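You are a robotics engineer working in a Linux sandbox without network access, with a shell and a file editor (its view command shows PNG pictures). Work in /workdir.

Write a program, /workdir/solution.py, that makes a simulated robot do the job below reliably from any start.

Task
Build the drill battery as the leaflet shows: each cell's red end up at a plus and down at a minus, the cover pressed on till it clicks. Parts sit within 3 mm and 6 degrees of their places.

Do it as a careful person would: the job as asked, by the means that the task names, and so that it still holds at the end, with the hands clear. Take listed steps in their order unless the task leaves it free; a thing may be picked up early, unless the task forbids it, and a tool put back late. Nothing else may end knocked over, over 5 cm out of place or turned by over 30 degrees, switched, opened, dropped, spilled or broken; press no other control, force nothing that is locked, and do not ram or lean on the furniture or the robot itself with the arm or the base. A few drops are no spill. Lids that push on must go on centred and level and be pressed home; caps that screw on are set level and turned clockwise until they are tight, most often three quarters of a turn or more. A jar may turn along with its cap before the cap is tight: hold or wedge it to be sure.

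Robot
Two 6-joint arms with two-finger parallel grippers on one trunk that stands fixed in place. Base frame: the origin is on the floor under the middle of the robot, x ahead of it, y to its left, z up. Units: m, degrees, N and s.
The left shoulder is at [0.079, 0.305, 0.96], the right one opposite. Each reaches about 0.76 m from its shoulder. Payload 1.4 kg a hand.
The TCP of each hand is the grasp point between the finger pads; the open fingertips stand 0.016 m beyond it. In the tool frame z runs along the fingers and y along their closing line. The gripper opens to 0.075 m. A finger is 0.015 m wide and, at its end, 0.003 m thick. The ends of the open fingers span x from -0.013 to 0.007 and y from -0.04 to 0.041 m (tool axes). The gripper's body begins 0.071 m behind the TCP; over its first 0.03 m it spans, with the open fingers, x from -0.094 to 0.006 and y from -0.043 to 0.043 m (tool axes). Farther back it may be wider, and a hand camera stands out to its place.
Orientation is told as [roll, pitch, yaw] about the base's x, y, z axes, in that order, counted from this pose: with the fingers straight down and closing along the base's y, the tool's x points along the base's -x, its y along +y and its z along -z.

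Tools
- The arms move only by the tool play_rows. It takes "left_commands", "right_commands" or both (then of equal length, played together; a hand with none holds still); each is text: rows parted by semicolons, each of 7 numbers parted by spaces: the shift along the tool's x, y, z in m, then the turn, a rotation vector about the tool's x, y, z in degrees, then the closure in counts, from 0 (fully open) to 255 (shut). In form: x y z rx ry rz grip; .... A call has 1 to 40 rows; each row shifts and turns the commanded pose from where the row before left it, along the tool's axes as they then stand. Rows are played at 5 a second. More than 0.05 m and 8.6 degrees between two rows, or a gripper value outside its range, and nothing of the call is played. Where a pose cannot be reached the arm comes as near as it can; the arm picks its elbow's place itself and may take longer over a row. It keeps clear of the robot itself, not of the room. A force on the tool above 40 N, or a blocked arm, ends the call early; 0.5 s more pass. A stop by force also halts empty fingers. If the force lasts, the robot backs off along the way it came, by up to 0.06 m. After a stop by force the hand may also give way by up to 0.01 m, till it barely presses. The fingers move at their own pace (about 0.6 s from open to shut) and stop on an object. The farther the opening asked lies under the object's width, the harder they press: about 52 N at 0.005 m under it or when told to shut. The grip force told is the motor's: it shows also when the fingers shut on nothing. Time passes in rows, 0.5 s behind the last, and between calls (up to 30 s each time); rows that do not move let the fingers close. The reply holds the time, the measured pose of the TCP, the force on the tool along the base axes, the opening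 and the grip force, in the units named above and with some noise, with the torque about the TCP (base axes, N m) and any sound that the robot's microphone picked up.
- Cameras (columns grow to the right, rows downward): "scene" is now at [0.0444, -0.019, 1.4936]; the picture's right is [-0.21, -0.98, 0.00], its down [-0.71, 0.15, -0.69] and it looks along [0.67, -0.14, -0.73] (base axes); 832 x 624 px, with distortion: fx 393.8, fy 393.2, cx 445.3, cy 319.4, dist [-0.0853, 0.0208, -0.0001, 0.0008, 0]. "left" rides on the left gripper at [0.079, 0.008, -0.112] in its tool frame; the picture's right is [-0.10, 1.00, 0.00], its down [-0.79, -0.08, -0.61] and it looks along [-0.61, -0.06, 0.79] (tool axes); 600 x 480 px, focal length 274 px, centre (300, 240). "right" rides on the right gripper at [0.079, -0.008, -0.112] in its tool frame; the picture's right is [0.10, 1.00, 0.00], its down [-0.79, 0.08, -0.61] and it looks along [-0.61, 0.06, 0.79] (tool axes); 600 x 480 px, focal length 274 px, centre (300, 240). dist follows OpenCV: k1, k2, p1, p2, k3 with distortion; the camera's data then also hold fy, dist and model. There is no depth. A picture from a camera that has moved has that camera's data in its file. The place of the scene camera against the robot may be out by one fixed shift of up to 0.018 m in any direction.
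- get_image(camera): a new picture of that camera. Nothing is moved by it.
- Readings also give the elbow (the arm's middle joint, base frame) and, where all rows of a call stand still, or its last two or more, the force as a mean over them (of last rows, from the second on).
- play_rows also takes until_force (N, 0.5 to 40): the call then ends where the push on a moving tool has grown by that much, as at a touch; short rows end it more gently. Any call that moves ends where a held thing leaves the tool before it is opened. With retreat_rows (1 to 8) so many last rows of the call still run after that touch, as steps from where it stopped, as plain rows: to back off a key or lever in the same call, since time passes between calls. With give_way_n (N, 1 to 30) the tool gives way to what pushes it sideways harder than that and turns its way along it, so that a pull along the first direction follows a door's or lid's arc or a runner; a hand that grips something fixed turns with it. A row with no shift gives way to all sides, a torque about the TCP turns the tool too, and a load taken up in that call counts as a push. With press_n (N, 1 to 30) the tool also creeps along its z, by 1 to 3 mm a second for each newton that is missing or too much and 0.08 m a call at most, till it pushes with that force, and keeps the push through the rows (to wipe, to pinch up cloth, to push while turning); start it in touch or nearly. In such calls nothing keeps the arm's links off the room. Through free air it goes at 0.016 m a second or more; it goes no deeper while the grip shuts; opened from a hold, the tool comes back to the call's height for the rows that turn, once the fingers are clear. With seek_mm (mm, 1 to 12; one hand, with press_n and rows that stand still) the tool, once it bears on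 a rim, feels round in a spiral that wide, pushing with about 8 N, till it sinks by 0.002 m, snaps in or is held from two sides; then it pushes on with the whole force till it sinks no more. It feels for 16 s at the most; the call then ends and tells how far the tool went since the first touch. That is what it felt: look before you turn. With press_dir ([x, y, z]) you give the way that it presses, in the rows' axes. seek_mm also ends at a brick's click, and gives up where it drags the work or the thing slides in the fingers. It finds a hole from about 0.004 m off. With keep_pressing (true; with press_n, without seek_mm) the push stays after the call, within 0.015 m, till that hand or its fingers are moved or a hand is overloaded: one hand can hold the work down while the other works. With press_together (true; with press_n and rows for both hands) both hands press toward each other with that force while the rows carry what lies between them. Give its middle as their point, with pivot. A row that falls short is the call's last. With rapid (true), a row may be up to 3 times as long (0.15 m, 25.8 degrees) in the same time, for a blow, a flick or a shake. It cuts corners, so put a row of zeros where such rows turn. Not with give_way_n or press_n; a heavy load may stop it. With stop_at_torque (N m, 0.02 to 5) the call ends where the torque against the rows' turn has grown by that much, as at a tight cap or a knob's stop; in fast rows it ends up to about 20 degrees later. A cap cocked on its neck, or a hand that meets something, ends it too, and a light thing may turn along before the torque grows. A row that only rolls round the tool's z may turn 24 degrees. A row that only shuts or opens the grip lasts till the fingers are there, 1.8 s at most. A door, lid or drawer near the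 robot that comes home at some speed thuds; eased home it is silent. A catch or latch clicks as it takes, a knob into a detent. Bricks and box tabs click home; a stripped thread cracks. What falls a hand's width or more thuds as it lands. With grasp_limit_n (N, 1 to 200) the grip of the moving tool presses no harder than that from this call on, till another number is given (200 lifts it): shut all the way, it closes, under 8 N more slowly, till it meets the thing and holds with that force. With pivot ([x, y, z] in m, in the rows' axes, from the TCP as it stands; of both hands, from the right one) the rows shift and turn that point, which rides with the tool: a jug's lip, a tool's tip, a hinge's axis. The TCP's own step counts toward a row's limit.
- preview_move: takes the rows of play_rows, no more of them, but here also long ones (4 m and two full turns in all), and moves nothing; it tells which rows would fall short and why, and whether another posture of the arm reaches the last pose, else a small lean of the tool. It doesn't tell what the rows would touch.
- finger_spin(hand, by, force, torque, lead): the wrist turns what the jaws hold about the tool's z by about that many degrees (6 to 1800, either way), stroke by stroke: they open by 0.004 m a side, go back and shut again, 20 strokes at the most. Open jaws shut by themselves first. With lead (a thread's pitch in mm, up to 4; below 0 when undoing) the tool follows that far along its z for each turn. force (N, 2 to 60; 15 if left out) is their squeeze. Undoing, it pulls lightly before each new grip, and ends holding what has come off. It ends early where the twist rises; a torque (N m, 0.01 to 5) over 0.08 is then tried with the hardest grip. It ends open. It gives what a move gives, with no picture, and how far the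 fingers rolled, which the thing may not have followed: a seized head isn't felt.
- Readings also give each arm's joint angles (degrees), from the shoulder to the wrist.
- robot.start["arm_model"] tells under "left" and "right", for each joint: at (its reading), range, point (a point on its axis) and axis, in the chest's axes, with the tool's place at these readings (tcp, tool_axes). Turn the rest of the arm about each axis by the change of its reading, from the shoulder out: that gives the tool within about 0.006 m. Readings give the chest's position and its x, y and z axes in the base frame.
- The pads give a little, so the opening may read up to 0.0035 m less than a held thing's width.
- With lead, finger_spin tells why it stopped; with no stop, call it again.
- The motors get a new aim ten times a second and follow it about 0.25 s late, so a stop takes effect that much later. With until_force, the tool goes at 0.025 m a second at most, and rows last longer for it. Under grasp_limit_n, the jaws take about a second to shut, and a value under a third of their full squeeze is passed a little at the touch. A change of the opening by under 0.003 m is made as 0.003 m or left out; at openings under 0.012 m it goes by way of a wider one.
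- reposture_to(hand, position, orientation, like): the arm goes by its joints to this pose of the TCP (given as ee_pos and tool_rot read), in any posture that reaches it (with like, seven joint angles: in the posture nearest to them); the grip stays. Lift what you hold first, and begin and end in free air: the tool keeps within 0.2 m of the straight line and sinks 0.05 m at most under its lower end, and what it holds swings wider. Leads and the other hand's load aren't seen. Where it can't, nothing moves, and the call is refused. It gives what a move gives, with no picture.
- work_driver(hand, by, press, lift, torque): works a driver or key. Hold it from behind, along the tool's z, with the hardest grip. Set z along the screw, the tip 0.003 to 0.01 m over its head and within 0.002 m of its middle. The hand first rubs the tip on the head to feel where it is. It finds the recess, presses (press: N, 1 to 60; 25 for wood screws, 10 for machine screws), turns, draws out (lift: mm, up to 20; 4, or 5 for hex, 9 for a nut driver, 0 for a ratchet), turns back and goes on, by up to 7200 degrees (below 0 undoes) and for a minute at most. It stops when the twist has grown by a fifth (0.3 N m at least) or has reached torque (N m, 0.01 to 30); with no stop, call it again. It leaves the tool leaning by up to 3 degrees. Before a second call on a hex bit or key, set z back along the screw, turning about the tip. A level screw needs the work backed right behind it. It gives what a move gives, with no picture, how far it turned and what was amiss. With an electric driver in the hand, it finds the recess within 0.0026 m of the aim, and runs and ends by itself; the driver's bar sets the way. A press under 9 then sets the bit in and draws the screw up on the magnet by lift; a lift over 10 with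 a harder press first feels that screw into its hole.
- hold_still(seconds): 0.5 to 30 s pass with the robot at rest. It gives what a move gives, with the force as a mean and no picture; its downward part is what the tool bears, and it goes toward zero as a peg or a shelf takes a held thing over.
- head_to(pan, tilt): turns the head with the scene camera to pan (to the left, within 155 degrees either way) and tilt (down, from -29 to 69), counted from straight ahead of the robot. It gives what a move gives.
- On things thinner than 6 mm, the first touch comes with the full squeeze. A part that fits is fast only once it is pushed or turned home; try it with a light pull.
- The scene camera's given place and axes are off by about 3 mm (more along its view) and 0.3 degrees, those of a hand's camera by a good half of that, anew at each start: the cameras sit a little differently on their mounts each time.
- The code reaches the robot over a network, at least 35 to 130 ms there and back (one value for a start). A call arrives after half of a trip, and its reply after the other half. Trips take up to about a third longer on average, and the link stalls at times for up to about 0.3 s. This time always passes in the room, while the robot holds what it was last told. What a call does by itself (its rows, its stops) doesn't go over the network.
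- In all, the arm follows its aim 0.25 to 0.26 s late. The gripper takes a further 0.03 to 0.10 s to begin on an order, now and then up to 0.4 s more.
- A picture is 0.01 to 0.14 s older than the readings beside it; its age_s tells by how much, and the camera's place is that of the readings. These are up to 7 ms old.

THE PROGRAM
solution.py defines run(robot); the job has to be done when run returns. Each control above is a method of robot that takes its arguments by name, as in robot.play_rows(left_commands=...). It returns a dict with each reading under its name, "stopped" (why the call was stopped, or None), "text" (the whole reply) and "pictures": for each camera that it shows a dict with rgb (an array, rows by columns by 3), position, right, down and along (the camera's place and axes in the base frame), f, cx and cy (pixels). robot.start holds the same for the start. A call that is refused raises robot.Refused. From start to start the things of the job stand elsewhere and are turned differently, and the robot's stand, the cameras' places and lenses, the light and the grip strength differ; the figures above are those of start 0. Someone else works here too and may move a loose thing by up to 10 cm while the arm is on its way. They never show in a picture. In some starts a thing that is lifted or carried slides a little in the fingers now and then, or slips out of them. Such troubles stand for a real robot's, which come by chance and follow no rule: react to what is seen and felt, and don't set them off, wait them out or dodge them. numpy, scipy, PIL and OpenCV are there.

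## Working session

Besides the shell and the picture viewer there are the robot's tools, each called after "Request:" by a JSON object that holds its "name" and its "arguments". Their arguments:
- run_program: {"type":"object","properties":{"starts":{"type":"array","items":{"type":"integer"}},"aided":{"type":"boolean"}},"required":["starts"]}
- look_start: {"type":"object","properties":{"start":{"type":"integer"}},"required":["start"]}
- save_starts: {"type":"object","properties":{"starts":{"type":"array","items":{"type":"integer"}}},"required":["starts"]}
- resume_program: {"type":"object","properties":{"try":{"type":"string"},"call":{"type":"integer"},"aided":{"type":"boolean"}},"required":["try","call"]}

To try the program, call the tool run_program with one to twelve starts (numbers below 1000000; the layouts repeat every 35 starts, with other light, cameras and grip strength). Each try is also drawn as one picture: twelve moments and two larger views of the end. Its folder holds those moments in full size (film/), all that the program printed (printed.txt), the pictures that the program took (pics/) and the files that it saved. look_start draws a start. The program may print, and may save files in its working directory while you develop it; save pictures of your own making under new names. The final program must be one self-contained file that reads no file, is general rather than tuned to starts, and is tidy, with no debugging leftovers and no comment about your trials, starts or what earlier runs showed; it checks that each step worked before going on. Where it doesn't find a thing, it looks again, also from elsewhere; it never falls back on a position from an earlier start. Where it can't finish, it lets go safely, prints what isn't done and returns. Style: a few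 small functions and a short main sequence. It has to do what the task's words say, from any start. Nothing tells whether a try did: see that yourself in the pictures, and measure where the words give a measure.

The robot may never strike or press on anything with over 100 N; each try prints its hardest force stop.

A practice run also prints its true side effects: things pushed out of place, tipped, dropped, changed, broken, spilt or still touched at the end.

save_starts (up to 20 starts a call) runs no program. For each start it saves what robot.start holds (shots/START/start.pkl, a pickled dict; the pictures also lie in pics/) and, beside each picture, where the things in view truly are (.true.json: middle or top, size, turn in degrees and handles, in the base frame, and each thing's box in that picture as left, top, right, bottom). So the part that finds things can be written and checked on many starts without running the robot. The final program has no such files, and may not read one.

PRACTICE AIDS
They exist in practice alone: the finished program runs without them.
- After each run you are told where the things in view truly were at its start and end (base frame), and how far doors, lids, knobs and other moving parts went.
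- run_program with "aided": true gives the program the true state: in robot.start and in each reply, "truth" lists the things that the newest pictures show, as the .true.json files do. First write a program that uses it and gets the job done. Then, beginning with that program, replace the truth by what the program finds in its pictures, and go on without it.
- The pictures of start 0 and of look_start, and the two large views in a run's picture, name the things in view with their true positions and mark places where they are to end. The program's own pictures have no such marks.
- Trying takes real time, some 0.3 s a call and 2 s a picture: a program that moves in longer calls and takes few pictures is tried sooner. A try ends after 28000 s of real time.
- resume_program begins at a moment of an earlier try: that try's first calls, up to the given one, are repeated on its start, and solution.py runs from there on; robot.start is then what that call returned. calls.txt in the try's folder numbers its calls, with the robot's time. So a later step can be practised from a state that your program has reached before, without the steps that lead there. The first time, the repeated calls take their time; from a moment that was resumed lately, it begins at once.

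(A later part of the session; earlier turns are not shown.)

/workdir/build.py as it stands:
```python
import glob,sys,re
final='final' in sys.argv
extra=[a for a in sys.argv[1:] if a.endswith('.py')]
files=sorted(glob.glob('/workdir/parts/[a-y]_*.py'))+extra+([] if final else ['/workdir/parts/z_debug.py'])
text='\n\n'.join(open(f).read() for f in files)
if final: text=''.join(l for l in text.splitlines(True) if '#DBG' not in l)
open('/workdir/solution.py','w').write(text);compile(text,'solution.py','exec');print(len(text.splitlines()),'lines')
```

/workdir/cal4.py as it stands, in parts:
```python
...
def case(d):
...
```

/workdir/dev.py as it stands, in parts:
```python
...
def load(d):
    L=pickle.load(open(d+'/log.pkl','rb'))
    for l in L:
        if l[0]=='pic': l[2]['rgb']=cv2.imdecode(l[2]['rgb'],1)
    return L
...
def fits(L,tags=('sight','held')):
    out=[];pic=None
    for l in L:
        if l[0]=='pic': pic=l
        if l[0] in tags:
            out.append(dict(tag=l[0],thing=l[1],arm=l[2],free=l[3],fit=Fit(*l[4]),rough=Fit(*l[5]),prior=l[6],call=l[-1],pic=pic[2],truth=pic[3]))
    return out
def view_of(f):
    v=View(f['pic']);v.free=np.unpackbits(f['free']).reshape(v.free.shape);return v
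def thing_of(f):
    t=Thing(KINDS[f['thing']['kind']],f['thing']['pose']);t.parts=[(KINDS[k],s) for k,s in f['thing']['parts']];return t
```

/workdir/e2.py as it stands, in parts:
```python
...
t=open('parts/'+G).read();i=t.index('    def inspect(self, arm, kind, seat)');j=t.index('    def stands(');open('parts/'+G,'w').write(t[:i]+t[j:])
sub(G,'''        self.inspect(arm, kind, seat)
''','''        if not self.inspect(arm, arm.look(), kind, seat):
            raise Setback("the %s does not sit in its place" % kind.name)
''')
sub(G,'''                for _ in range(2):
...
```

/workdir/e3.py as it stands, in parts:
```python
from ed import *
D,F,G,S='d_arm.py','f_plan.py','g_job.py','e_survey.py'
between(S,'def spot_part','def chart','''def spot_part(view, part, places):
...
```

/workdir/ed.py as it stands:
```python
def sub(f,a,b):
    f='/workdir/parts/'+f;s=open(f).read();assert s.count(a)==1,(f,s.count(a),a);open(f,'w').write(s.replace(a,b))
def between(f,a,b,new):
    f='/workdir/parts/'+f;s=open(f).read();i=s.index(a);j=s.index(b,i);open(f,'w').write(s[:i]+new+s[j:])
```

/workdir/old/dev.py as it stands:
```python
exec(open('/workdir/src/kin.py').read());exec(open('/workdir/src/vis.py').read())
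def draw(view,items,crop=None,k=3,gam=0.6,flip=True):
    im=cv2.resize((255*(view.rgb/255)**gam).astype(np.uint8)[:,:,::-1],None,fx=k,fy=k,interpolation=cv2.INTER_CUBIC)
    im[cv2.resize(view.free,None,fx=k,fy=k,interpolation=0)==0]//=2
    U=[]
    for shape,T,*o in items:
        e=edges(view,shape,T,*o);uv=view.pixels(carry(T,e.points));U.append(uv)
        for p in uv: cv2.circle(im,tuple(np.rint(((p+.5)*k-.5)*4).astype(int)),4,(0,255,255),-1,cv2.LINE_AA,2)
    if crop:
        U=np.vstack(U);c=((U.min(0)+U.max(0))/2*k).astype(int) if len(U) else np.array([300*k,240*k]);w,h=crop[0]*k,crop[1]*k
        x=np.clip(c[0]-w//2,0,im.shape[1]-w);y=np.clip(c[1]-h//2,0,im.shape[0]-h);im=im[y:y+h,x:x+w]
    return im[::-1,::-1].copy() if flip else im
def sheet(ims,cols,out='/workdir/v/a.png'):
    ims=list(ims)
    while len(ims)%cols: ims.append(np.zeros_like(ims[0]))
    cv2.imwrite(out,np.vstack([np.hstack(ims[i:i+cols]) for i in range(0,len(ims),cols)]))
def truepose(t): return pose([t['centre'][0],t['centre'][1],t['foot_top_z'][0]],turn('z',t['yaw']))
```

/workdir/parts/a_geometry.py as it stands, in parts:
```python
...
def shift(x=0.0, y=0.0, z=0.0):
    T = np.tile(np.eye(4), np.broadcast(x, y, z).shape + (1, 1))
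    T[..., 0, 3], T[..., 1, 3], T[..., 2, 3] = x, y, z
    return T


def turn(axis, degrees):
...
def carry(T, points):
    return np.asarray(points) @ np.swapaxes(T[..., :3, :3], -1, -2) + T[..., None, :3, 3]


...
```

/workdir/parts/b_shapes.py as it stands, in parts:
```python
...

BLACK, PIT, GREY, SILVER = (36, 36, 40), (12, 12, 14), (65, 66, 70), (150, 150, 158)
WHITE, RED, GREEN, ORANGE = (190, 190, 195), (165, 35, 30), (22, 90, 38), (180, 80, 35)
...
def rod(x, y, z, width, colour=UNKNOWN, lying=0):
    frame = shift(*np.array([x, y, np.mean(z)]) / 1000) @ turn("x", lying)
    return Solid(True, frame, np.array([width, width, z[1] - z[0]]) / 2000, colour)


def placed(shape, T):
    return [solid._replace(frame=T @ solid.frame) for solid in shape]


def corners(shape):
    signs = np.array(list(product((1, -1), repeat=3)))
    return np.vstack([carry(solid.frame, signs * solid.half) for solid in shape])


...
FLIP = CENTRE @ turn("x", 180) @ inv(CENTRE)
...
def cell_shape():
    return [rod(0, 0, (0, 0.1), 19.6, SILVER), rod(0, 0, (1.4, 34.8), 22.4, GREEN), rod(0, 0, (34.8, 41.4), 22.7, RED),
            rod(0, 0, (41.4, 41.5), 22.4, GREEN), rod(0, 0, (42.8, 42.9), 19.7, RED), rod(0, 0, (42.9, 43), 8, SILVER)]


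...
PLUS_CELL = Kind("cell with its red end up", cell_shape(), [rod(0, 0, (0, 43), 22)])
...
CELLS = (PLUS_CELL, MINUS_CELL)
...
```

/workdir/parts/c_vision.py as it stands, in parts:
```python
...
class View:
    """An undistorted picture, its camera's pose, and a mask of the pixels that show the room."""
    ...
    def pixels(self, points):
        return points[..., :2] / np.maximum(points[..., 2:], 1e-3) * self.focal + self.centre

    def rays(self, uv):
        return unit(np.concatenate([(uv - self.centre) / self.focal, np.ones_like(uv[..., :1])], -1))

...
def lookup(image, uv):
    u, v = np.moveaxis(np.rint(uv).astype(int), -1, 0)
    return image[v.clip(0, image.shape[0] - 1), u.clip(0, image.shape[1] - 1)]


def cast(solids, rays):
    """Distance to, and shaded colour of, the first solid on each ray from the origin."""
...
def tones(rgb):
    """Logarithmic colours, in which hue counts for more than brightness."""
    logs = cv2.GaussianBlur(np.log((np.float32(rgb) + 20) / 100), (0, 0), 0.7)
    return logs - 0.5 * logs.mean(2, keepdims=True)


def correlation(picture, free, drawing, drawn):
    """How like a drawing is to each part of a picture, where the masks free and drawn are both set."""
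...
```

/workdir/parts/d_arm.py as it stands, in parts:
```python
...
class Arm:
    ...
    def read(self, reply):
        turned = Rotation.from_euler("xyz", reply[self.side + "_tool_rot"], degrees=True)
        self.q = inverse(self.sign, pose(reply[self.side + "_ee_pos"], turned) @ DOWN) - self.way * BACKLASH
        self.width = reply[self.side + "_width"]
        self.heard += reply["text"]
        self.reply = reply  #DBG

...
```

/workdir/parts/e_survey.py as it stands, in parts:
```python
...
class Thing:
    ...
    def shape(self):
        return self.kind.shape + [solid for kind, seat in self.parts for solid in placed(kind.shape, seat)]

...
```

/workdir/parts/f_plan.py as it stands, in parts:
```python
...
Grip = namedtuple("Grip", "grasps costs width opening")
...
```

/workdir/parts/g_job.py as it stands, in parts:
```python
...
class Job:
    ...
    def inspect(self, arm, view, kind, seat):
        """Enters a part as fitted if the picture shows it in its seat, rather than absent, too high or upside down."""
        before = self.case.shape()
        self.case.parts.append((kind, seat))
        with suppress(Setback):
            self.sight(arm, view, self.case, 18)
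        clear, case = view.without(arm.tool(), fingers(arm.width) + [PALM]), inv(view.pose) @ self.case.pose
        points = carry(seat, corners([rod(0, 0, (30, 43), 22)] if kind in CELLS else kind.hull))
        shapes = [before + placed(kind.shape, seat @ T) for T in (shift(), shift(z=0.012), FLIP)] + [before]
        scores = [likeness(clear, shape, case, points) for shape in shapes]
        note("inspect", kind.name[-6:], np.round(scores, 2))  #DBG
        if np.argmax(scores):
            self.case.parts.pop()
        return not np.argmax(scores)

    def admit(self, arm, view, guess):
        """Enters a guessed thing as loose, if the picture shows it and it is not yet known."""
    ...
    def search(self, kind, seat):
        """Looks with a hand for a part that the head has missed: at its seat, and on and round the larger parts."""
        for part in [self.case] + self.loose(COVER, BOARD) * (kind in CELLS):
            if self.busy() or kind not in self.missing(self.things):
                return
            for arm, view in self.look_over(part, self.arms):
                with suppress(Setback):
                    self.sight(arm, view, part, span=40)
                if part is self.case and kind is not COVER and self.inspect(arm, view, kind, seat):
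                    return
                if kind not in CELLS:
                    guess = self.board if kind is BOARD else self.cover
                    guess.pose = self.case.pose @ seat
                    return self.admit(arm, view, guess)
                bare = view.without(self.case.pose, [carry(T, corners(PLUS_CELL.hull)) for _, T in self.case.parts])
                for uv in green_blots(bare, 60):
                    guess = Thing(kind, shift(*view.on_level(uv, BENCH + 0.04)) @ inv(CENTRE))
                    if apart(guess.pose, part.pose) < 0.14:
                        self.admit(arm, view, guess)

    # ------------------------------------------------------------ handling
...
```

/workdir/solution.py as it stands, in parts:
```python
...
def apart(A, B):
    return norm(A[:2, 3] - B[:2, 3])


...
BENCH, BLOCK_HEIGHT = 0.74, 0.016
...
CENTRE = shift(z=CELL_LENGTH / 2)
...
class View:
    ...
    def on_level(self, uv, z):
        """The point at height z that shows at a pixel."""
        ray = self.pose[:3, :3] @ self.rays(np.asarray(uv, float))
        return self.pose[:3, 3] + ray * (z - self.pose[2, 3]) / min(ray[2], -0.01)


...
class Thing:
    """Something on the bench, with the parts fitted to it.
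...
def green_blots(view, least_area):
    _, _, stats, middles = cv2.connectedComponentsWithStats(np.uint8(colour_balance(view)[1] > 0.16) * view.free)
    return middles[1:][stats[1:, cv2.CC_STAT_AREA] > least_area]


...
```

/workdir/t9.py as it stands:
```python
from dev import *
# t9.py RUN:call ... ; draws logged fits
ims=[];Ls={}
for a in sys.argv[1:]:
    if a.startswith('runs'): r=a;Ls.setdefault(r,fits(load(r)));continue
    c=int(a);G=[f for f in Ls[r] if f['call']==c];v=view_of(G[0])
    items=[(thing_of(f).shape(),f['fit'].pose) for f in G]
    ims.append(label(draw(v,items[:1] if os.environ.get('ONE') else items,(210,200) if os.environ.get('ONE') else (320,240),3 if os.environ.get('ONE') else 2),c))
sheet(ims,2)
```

```bash
cd /workdir && cat > e1.py <<'E'
from ed import *
between('f_plan.py','CRAMPED_CELL_GRIPS =','def hand_balls','''CRAMPED_CELL_GRIPS = [
    Grip(shift(0, aside, z) @ turn("y", np.arange(0, 360, 15)) @ shift(z=-0.011), np.full(24, cost), 0.022, 0.031)
    for aside, cost in ((0, 6), (-0.006, 8), (0.006, 8)) for z in np.linspace(0.006, 0.037, 5)]


''')
E
python e1.py; (timeout 570 python t54.py 0 > v/o0.txt 2>&1 & timeout 570 python t54.py 1 > v/o1.txt 2>&1; wait); cat v/o0.txt v/o1.txt | grep -E "lie|FAIL|beside" | cut -c1-170
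```

```text
0 lie 6 [ 38.  -12.4  40. ]: r11.9/120/89  -> [ 498. -199.] lying r4.6/90/73 w43 -> [ 594. -144.] lying r6.8/50/129  -> [ 509. -218.]  r1.5/20/66   16s
0 in 6 [ 25.  -12.4  25.5]: FAIL unreachable 4s
0 beside 9 [42.9 42.  11. ]: FAIL unreachable 5s
4 lie 3 [-38.  -12.4  40. ]: r9.7/60/128  -> [462. -11.]  r0.4/15/77   6s
4 beside 7 [22.3 42.  11. ]: r5.2/90/66 w43 -> [ 550. -176.] lying r4.3/55/118  -> [ 550. -171.]  r1.3/20/91   12s
8 lie 4 [-37.  -12.4  40. ]: r12.7/-60/101  -> [ 443. -227.]  r0.9/10/68   6s
8 beside 6 [-19.5  42.   11. ]: r5.1/90/87 w43 -> [ 453. -246.] lying r4.6/-40/85  -> [ 500. -174.]  r1.2/20/86   11s
13 lie 7 [ 12.  -12.4  40. ]: l12.2/90/60  -> [541. 126.] lying l4.2/55/131  -> [513. 201.]  l1.3/15/77   10s
13 beside 8 [-32.3  42.   11. ]: FAIL unreachable 5s
18 lie 8 [ 37.  -12.4  40. ]: r9.7/-105/104  -> [346. -86.] lying r4.1/55/136  -> [ 469. -130.]  r1.3/15/71   19s
18 beside 9 [-0.3 42.  11. ]: r5.1/90/98 w43 -> [346. -86.] lying r4.1/55/126  -> [468. -49.]  r1.4/20/72   18s
[(('beside', 0), 2), (('beside', 1), 3), (('in', 0), 1), (('in', 1), 4), (('lean', 1), 10), (('lie', 1), 5)]
1 lie 8 [ 38.  -12.4  40. ]: r11.6/120/98  -> [ 439. -147.] lying r4.3/55/113  -> [534. -59.]  r1.7/30/78   13s
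1 beside 5 [ -5.6 -42.   11. ]: r6.4/90/83 w43 -> [534. -64.] lying r3.8/50/134  -> [ 478. -166.]  r1.2/15/73   11s
5 lie 4 [-13.  -12.4  40. ]: l6.1/90/54 w43 -> [ 367. -128.] lying r3.6/50/136  -> [ 468. -163.]  r0.8/10/84   11s
5 beside 5 [ 56.4 -42.   11. ]: l5.5/90/54 w43 -> [ 367. -128.] lying r3.6/50/115  -> [468.  -1.]  r1.1/25/105   11s
9 lie 8 [ 38.  -12.4  40. ]: l12.6/-60/88  -> [446. 107.]  r1.7/30/77   7s
9 beside 2 [ 40.8 -42.   11. ]: r5.4/90/70 w43 -> [462. -63.] lying r4.4/-40/82  -> [451. -82.]  r0.5/25/66   8s
14 lie 7 [ 12.  -12.4  40. ]: r12.9/-60/93  -> [412. -18.]  r1.2/20/123   8s
14 beside 5 [ 17.5 -42.   11. ]: FAIL unreachable 6s
19 lie 8 [ 38.  -12.4  40. ]: r11.5/105/72  -> [462. -74.] lying l4.4/-40/59  -> [452. -56.]  r1.4/20/77   11s
19 beside 5 [-30.5  42.   11. ]: r4.6/90/65 w43 -> [463. -37.] lying r4.3/-40/75  -> [452. -56.]  r1.2/10/92   9s
[(('beside', 0), 1), (('beside', 1), 4), (('in', 1), 5), (('lean', 1), 10), (('lie', 1), 5)]
```

```bash
cd /workdir && cat > e1.py <<'E'
from ed import *
sub('g_job.py','''        if np.argmax(scores):
            self.case.parts.pop()
        return not np.argmax(scores)
''','''        seated = scores[0] > max(*scores[1:], 0.45)
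        if not seated:
            self.case.parts.pop()
        return seated
''')
sub('g_job.py','''                for uv in green_blots(bare, 60):
                    guess = Thing(kind, shift(*view.on_level(uv, BENCH + 0.04)) @ inv(CENTRE))
                    if apart(guess.pose, part.pose) < 0.14:
                        self.admit(arm, view, guess)
''','''                places = [shift(*view.on_level(uv, BENCH + 0.04)) @ inv(CENTRE) for uv in green_blots(bare, 60)]
                for place in sorted(places, key=lambda place: apart(place, part.pose)):
                    if apart(place, part.pose) < 0.14:
                        self.admit(arm, view, Thing(kind, place))
''')
E
python e1.py; grep inspect runs/0[12]*/notes.txt | grep -E "\[ ?0\.(3|4|5|6[0-6])" | cut -c1-120; python build.py; python -m pyflakes solution.py 2>&1 | head
```

```text
runs/014_start5/notes.txt:[106 146] inspect end up 0.36 [ 0.4 -0.1  0.   0.   0.  -0. ]
runs/014_start5/notes.txt:[230 310] inspect d down 0.37 [ 0.5  0.3  0.   0.  -0.  -0. ]
runs/014_start8/notes.txt:[66 119] inspect end up 0.63 [ 0.4  0.1  0.  -0.   0.  -0. ]
runs/014_start8/notes.txt:[105 177] inspect end up 0.44 [ 0.5 -0.3 -0.   0.   0.  -0. ]
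runs/014_start8/notes.txt:[126 205] inspect d down 0.25 [ 0.4  0.1  0.  -0.   0.   0. ]
runs/016_start10/notes.txt:[560 721] inspect end up [0.65 0.38 0.23]
runs/016_start13/notes.txt:[304 442] inspect end up [0.65 0.56 0.28]
runs/016_start17/notes.txt:[111 222] inspect d down [0.34 0.69 0.53]
runs/018_start17/notes.txt:[294 459] inspect end up [0.63 0.54 0.23]
runs/020_start11/notes.txt:[332 526] inspect  board [0.37 0.58 0.33]
runs/023_start1/notes.txt:[443 1021] inspect end up [0.65 0.25 0.59 0.52]
runs/023_start11/notes.txt:[235 384] inspect end up [0.62 0.13 0.6  0.41]
runs/023_start11/notes.txt:[304 507] inspect end up [0.57 0.23 0.57 0.51]
runs/023_start19/notes.txt:[198 372] inspect d down [0.41 0.34 0.41 0.56]
runs/023_start19/notes.txt:[228 491] inspect d down [0.32 0.28 0.32 0.42]
runs/023_start19/notes.txt:[258 592] inspect d down [0.31 0.22 0.36 0.4 ]
runs/023_start19/notes.txt:[321 729] inspect d down [0.36 0.45 0.13 0.33]
runs/023_start19/notes.txt:[552 1198] inspect end up [0.66 0.34 0.53 0.65]
runs/023_start6/notes.txt:[261 530] inspect d down [0.33 0.36 0.05 0.27]
runs/023_start6/notes.txt:[327 653] inspect end up [0.65 0.3  0.63 0.19]
1482 lines
python3.13: No module named pyflakes
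```

```bash
cd /workdir && python t9.py runs/023_start11 235 304 runs/023_start19 552 runs/023_start6 327; awk -F'[][ ]' '$2>=300 && $2<=320' runs/023_start11/notes.txt | cut -c1-150
```

```text
[301 505] edge 0.0258 OK [-3.1  0.5 16.6  0.2  0.6 -0.6] [0.5, -0.4, 3.5]
[304 507] rough 0.72
[304 507] sight case 0.58 [-0.4 -0.1 -0.5  0.1  0.   0.1]
[304 507] inspect end up [0.57 0.23 0.57 0.51]
[304 507] == take link board left cost 0.9 0.021 tilt 5 [428.3 218.2 740.   -0.   -0.  -93.4] [429.3 101.2 743.    0.    0.  150. ]
[304 507] travel left arch 0 gap 0.028 [ 8. 33. 93. 50. 90.  7.]
[306 512] rough 0.79
[306 512] sight  board 0.45 [-1.1  0.1 -0.9 -0.4  0.  -2.3]
[308 514] rough 0.80
[308 514] sight  board 0.46 [ 0.7 -0.   0.2 -0.  -0.1  0.1]
[309 515] reach [-1.   0.9  0.6 -0.1 -0.2 -0. ]
[309 515] grasp [-1.   0.9  0.6 -0.1 -0.2 -0. ]
[310 516] width 0.0209
[312 519] DROP link board 0 3 7 [427.7 219.1 789.6  -0.4   0.6 -95.4] 0.0
[312 519] SETBACK the left arm dropped it
[314 522] travel left arch 0 gap 0.099 [-50.  -5. 103.  72.  90.   0.]
[317 527] chart case 0.67 0 [515.5 -45.2 740.    0.    0.  106.9]
[317 527] chart link board 0.85 0 [432.7 219.8 740.   -0.   -0.  -96.3]
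[317 527] chart cover 0.74 0 [ 408.9 -154.4  740.     0.     0.    99.7]
[317 527] survey 0 [('case', [515.0, -45.0]), (' board', [433.0, 220.0]), ('cover', [409.0, -154.0]), ('eaflet', [695.0, -15.0]), ('mat', [563.0, -17.
[317 527] == take link board left cost 1.2 0.021 tilt 20 [432.7 219.8 740.   -0.   -0.  -96.3] [432.7 103.2 743.    0.    0.  149.9]
[318 538] travel left arch 0 gap 0.036 [  8.  21. 112.  28.  90.   4.]
[320 543] rough 0.80
[320 543] sight  board 0.52 [ 1.1  0.4 -0.5  0.4 -0.1  0.8]
```

View /workdir/v/a.png

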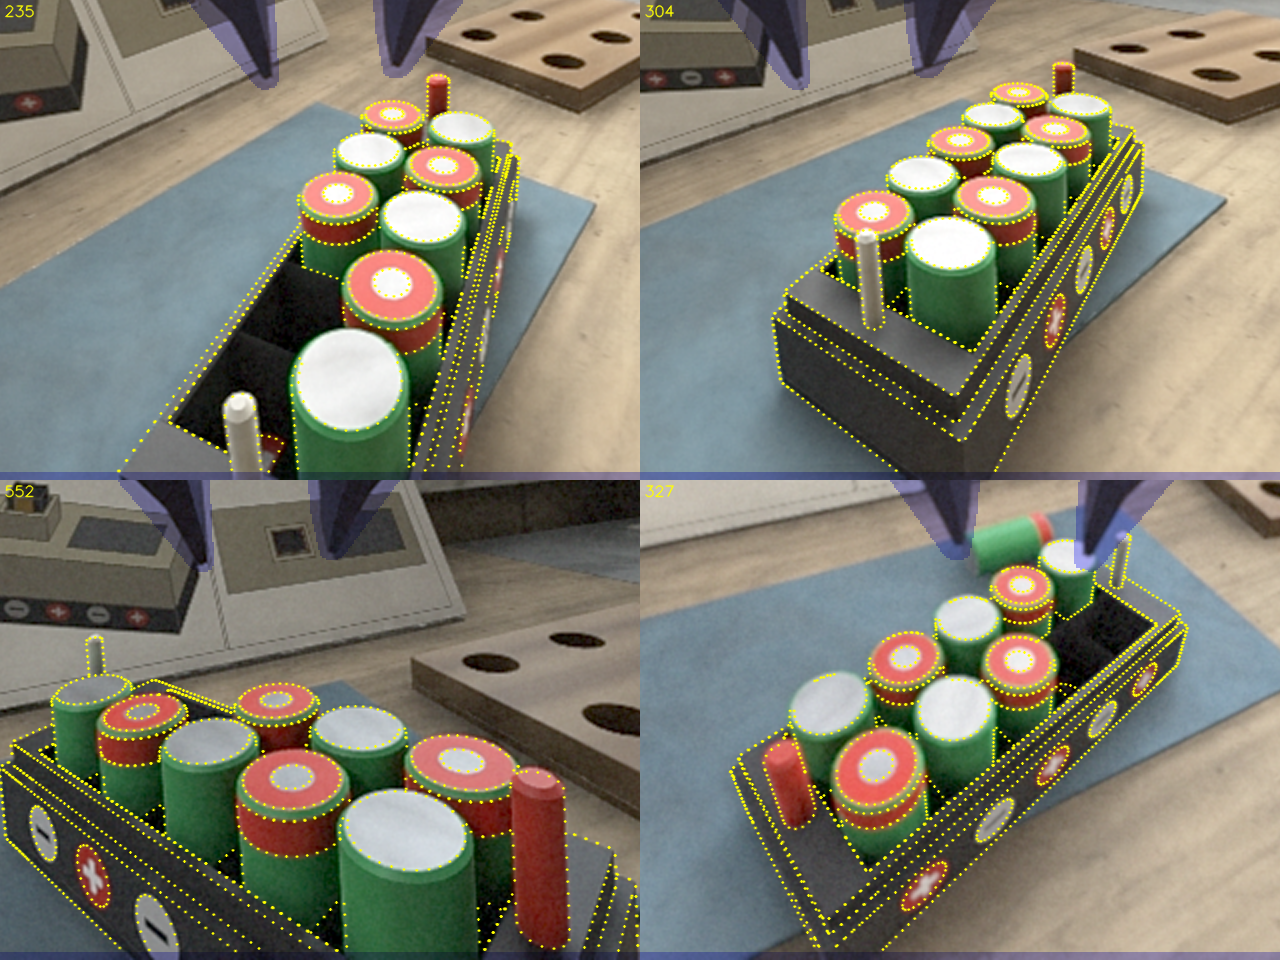

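```bash
cd /workdir && cat > t55.py <<'E'
from dev import *
import re
D=[]
for r in sorted(glob.glob('runs/02[03]_*')+glob.glob('runs/018_*')):
    calls={int(m[1]):m[2] for m in re.finditer(r'\[(\d+) \d+\] inspect .*?(\[.*\])',open(r+'/notes.txt').read())}
    F={}
    for f in fits(load(r),('sight',)):
        if f['call'] in calls and f['thing']['kind']=='case':
            if f['call'] not in F or len(f['thing']['parts'])>len(F[f['call']]['thing']['parts']): F[f['call']]=f
    for c,f in F.items():
        if not f['thing']['parts']: continue
        v=view_of(f);v.rgb=v.rgb.astype(np.uint8);D.append((r,c,calls[c],v.__dict__,f['thing'],f['fit'].pose))
pickle.dump(D,open('v/inspects.pkl','wb'));print(len(D))
E
python t55.py; cat > t56.py <<'E'
from dev import *
D=pickle.load(open('v/inspects.pkl','rb'))
def like(view,shapes,T,points,mode):
    uv = view.pixels(carry(T, points))
    grid = np.dstack(np.meshgrid(*[np.arange(low, high) for low, high in zip(uv.min(0), uv.max(0))]))
    out=[cast(placed(s, T), view.rays(grid.reshape(-1, 2))) for s in shapes]
    free = lookup(view.free, grid)
    if mode&1: free=free*(out[0][0]<np.inf).reshape(grid.shape[:2])
    res=[]
    for d,c in out:
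        c=c.reshape(*grid.shape[:2],3)
        res.append(correlation(tones(lookup(view.rgb, grid)), free, tones(c), free)[0, 0])
    return np.array(res)
cols={'red':[], 'silver':[], 'green':[], 'band':[]}
for r,c,old,vd,th,T in D:
    v=View.__new__(View);v.__dict__=vd;t=thing_of(dict(thing=th));kind,seat=t.parts[-1]
    if kind not in CELLS: continue
    g=lambda p:lookup(v.rgb,v.pixels(carry(T@seat,[p])))[0]
    cols['red' if kind is PLUS_CELL else 'silver'].append(g((0.007,0,0.043)))
print({k:np.percentile(v,[10,50,90],axis=0).round().tolist() for k,v in cols.items() if v})
def recol(shape,mode):
    if not mode&2: return shape
    return [s._replace(colour=(200,75,65)) if s.colour==RED and s.half[2]<1e-4 and s.half[0]>0.009 else s._replace(colour=(200,200,205)) if s.colour==SILVER else s for s in shape]
R=[]
for r,c,old,vd,th,T in D:
    v=View.__new__(View);v.__dict__=vd;t=thing_of(dict(thing=th));kind,seat=t.parts.pop();before=t.shape()
    points = carry(seat, corners([rod(0, 0, (30, 43), 22)] if kind in CELLS else kind.hull))
    shapes = [before + placed(kind.shape, seat @ X) for X in (shift(), shift(z=0.012), FLIP)] + [before]
    S=[like(v,[recol(s,m) for s in shapes],T,points,m) for m in range(4)]
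    R.append([s[0]-s[1:].max() for s in S])
    if min(R[-1])<0.06: print(r[5:],c,kind.name[-6:],*[s.round(2) for s in S])
print(np.percentile(R,[10,15,25,50],axis=0))
E
python t56.py
```

```text
172
{'red': [[195.0, 42.0, 35.0], [238.0, 69.0, 66.0], [253.0, 111.0, 114.0]], 'silver': [[118.0, 113.0, 110.0], [182.0, 184.0, 193.0], [253.0, 255.0, 254.0]]}
018_start17 90 end up [0.8  0.36 0.77 0.43] [0.8  0.36 0.77 0.43] [0.88 0.39 0.78 0.43] [0.88 0.39 0.78 0.43]
018_start17 136 end up [0.8  0.36 0.75 0.42] [0.8  0.36 0.75 0.43] [0.88 0.37 0.76 0.43] [0.88 0.37 0.76 0.43]
020_start11 78 end up [0.71 0.2  0.58 0.33] [0.71 0.22 0.66 0.34] [0.79 0.22 0.61 0.33] [0.81 0.24 0.68 0.34]
020_start11 332  board [0.37 0.33 0.36 0.58] [0.4  0.38 0.41 0.67] [0.37 0.34 0.36 0.58] [0.4  0.38 0.41 0.67]
020_start17 95 end up [0.74 0.29 0.71 0.38] [0.74 0.29 0.71 0.38] [0.82 0.31 0.72 0.38] [0.82 0.31 0.72 0.38]
020_start17 152 end up [0.83 0.39 0.77 0.51] [0.83 0.39 0.77 0.51] [0.9  0.4  0.78 0.51] [0.9  0.4  0.78 0.51]
020_start17 177 d down [0.84 0.6  0.45 0.78] [0.85 0.62 0.45 0.79] [0.86 0.57 0.53 0.74] [0.88 0.61 0.54 0.74]
023_start1 195 end up [0.22 0.29 0.57 0.6 ] [0.21 0.3  0.61 0.62] [0.34 0.37 0.58 0.6 ] [0.36 0.37 0.63 0.61]
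023_start1 238 end up [0.18 0.17 0.43 0.52] [0.16 0.2  0.49 0.56] [0.29 0.24 0.45 0.52] [0.3  0.26 0.51 0.55]
023_start1 293 end up [0.19 0.18 0.43 0.51] [0.17 0.19 0.49 0.54] [0.29 0.25 0.44 0.51] [0.3  0.25 0.51 0.53]
023_start1 394 end up [0.69 0.27 0.62 0.39] [0.69 0.3  0.67 0.39] [0.79 0.33 0.64 0.4 ] [0.8  0.34 0.69 0.4 ]
023_start1 443 end up [0.65 0.25 0.59 0.52] [0.66 0.29 0.64 0.54] [0.74 0.27 0.63 0.53] [0.75 0.31 0.68 0.55]
023_start11 235 end up [0.62 0.13 0.6  0.41] [0.62 0.16 0.64 0.41] [0.73 0.16 0.64 0.41] [0.74 0.18 0.69 0.42]
023_start11 304 end up [0.57 0.23 0.57 0.51] [0.57 0.27 0.61 0.52] [0.66 0.26 0.61 0.52] [0.66 0.29 0.65 0.53]
023_start13 180 end up [ 0.21 -0.    0.42  0.24] [ 0.21 -0.    0.42  0.24] [ 0.31 -0.    0.42  0.24] [ 0.31 -0.    0.42  0.24]
023_start13 276 end up [0.71 0.36 0.57 0.31] [0.71 0.43 0.65 0.33] [0.76 0.46 0.59 0.31] [0.78 0.52 0.67 0.33]
023_start18 133 d down [0.14 0.09 0.01 0.1 ] [0.14 0.09 0.01 0.1 ] [0.13 0.07 0.08 0.09] [0.13 0.07 0.08 0.09]
023_start18 156 end up [0.08 0.06 0.1  0.54] [0.08 0.06 0.1  0.54] [0.1  0.08 0.11 0.55] [0.1  0.08 0.11 0.55]
023_start18 186 end up [-0.03 -0.13 -0.15  0.55] [-0.03 -0.13 -0.15  0.55] [-0.07 -0.13 -0.16  0.55] [-0.07 -0.13 -0.16  0.55]
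023_start19 198 d down [0.41 0.34 0.41 0.56] [0.43 0.32 0.4  0.56] [0.47 0.41 0.47 0.6 ] [0.5  0.4  0.48 0.61]
023_start19 228 d down [0.32 0.28 0.32 0.42] [0.32 0.26 0.3  0.4 ] [0.37 0.33 0.37 0.46] [0.38 0.32 0.36 0.44]
023_start19 258 d down [0.31 0.22 0.36 0.4 ] [0.33 0.2  0.34 0.42] [0.3  0.22 0.33 0.38] [0.33 0.2  0.31 0.4 ]
023_start19 321 d down [0.36 0.45 0.13 0.33] [0.37 0.46 0.13 0.39] [0.3  0.4  0.1  0.28] [0.32 0.41 0.1  0.33]
023_start19 431 d down [-0.02 -0.   -0.26 -0.15] [-0.02 -0.   -0.26 -0.15] [ 0.01  0.01 -0.15 -0.15] [ 0.01  0.01 -0.15 -0.15]
023_start19 501 end up [0.72 0.37 0.59 0.7 ] [0.78 0.42 0.64 0.8 ] [0.82 0.4  0.64 0.71] [0.86 0.46 0.67 0.79]
023_start19 552 end up [0.66 0.34 0.53 0.65] [0.66 0.39 0.56 0.66] [0.74 0.36 0.6  0.69] [0.74 0.43 0.64 0.71]
023_start6 261 d down [0.33 0.36 0.05 0.27] [0.33 0.36 0.05 0.27] [0.33 0.36 0.13 0.28] [0.33 0.36 0.13 0.28]
023_start6 327 end up [0.65 0.3  0.63 0.19] [0.65 0.3  0.63 0.19] [0.74 0.35 0.65 0.2 ] [0.74 0.35 0.65 0.2 ]
023_start6 462 end up [0.68 0.27 0.6  0.4 ] [0.68 0.28 0.64 0.41] [0.79 0.34 0.63 0.4 ] [0.79 0.35 0.66 0.42]
[[0.0232 0.014  0.0895 0.0678]
 [0.0691 0.0565 0.1181 0.1122]
 [0.1313 0.1138 0.1727 0.1537]
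 [0.2506 0.2404 0.246  0.2323]]
```

```bash
cd /workdir && cat > e1.py <<'E'
from ed import *
sub('b_shapes.py','(150, 150, 158)','(190, 190, 198)')
sub('b_shapes.py','rod(0, 0, (42.8, 42.9), 19.7, RED)','rod(0, 0, (42.8, 42.9), 19.7, (215, 70, 62))')
sub('g_job.py','max(*scores[1:], 0.45)','max(*scores[1:], 0.5)')
E
python e1.py; python t56.py | tail -34 | cut -c1-60; cat t45.py t46.py; python build.py
```

```text
{'red': [[195.0, 42.0, 35.0], [238.0, 69.0, 66.0], [253.0, 1
020_start11 332  board [0.37 0.34 0.36 0.58] [0.4  0.38 0.41
023_start1 195 end up [0.32 0.36 0.58 0.6 ] [0.33 0.37 0.63 
023_start1 238 end up [0.27 0.23 0.44 0.52] [0.28 0.25 0.51 
023_start1 293 end up [0.27 0.24 0.44 0.51] [0.28 0.25 0.51 
023_start11 235 end up [0.73 0.16 0.64 0.41] [0.74 0.18 0.68
023_start11 304 end up [0.65 0.25 0.6  0.51] [0.66 0.28 0.64
023_start13 180 end up [ 0.29 -0.01  0.42  0.24] [ 0.29 -0.0
023_start18 133 d down [0.14 0.08 0.07 0.1 ] [0.14 0.08 0.07
023_start18 156 end up [0.09 0.08 0.11 0.55] [0.09 0.08 0.11
023_start18 186 end up [-0.07 -0.14 -0.16  0.55] [-0.07 -0.1
023_start19 198 d down [0.46 0.41 0.48 0.59] [0.5  0.39 0.48
023_start19 228 d down [0.37 0.33 0.37 0.45] [0.38 0.32 0.36
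023_start19 258 d down [0.31 0.23 0.35 0.39] [0.34 0.21 0.33
023_start19 321 d down [0.32 0.42 0.12 0.3 ] [0.34 0.43 0.11
023_start19 431 d down [ 0.    0.01 -0.17 -0.15] [ 0.    0.0
023_start19 501 end up [0.81 0.4  0.64 0.71] [0.85 0.46 0.67
023_start19 552 end up [0.74 0.36 0.59 0.69] [0.74 0.43 0.63
023_start6 261 d down [0.34 0.37 0.12 0.29] [0.34 0.37 0.12 
[[0.0878 0.0611 0.0871 0.0655]
 [0.1167 0.1101 0.1181 0.1098]
 [0.1725 0.1553 0.1722 0.1542]
 [0.252  0.2373 0.2514 0.2376]]
from dev import *
H=pickle.load(open('v/heads.pkl','rb'))
G=[h for n,h in enumerate(H) if h[0].startswith(('018','016_start3','016_start18','016_start9')) or n%4==0]
R=[]
for r,c,p,T in G:
    v=View(p);case=Thing(CASE);tc=[t for t in T if t['name']=='battery case']
    tr={t['name']:t for t in T}
    if not tc: continue
    C=truepose(tc[0])
    for kind,seat in STEPS[:10]:
        if any(t['name']=='battery cell' and norm(np.array(t['centre'])-(C@seat@CENTRE)[:3,3])<0.005 for t in T): case.parts.append((kind,seat))
    parts=[case]+[Thing(k) for k,n in((BOARD,'link board'),(COVER,'battery cover')) if n in tr and tr[n]['centre'][2]<0.78]
    things=chart(v,parts);msg=''
    for t,n in zip(parts,[{'case':'battery case','cover':'battery cover'}.get(t.kind.name,t.kind.name) for t in parts]):
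        if t not in things: msg+=' MISS '+n
        elif apart(t.pose,truepose(tr[n]))>0.025 or abs(yaw_of(inv(t.pose)@truepose(tr[n])))>8: msg+=' BAD %s %s'%(n,mm(inv(t.pose)@truepose(tr[n])))
    R.append((int(r.split('start')[1]),r,c,np.array([t.pose[:2,3] for t in things if t.kind in(LEAFLET,MAT,BLOCK)])*1000))
    if msg: print(r,c,msg,flush=True)
for k in sorted(set(x[0] for x in R)):
    G=[x for x in R if x[0]==k];M=np.median([x[3] for x in G],0)
    for x in G:
        if np.abs(x[3]-M).max()>13: print('ODD',x[1:3],(x[3]-M).round().tolist())
print(len(R),'done')
from dev import *
import dev
G=pickle.load(open('v/lying.pkl','rb'))
G=[f for f in G if f['call'] not in (515,527,601,603,605,607,609,611,613,578,580,582,591,621,623,625,627,121,127,133,139,145,587,599,611,635)]
if len(sys.argv)>1 and sys.argv[1]=='ring':
    sh=cell_shape()+[rod(0,0,(41.4,41.5),22.4,GREEN)]
    dev.KINDS[PLUS_CELL.name]=PLUS_CELL._replace(shape=sh);dev.KINDS[MINUS_CELL.name]=MINUS_CELL._replace(shape=placed(sh,FLIP))
ims=[]
for f in G:
    v=view_of(f);th=thing_of(f);prior=f['prior'];shape=th.kind.shape;t0=time.time()
    if upright(th.pose): e=fit_cell(v,shape+[SOCKET],prior,40,(0.02,0.02,0.02,0.005,0.005,0.001),[])
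    else: e=fit_cell(v,shape,prior,40,TUMBLED,[])
    C=[e];free=Fit(prior,0.)
    for reach in (56,12):
        starts=[T for T,_ in match(v,shape,free.pose@ATTITUDES,reach,2)[:5]]
        new=[refine(v,shape,T,T,TUMBLED,[],0.001,(6,6,4,3,2,2)) for T in starts];C+=new
        free=ranked([free]+new)[0]
    ball=corners([box((-26,26),(-26,26),(-26,26))])
    def like(T):
        c=(T@CENTRE)[:3,3];return likeness(v,placed(shape,inv(shift(*c))@T),shift(*c),ball*[1,1,0])
    Lk=np.array([like(c.pose) for c in C]);S=np.array([c.score for c in C]);lean=np.array([lean_of(v.pose@c.pose) for c in C])
    true=f['true']['tilt'] if th.kind.name==PLUS_CELL.name else 180-f['true']['tilt']
    show=lambda k:'%3.0f %.2f %.2f'%(lean[k],S[k],Lk[k])
    print(f['run'][4:],f['call'],'true',true,'| exp',show(0),'| edge',show(S.argmax()),'| like',show(Lk.argmax()),'| sum',show((S+Lk).argmax()),'| 2sum',show((S+2*Lk).argmax()))
1482 lines
```

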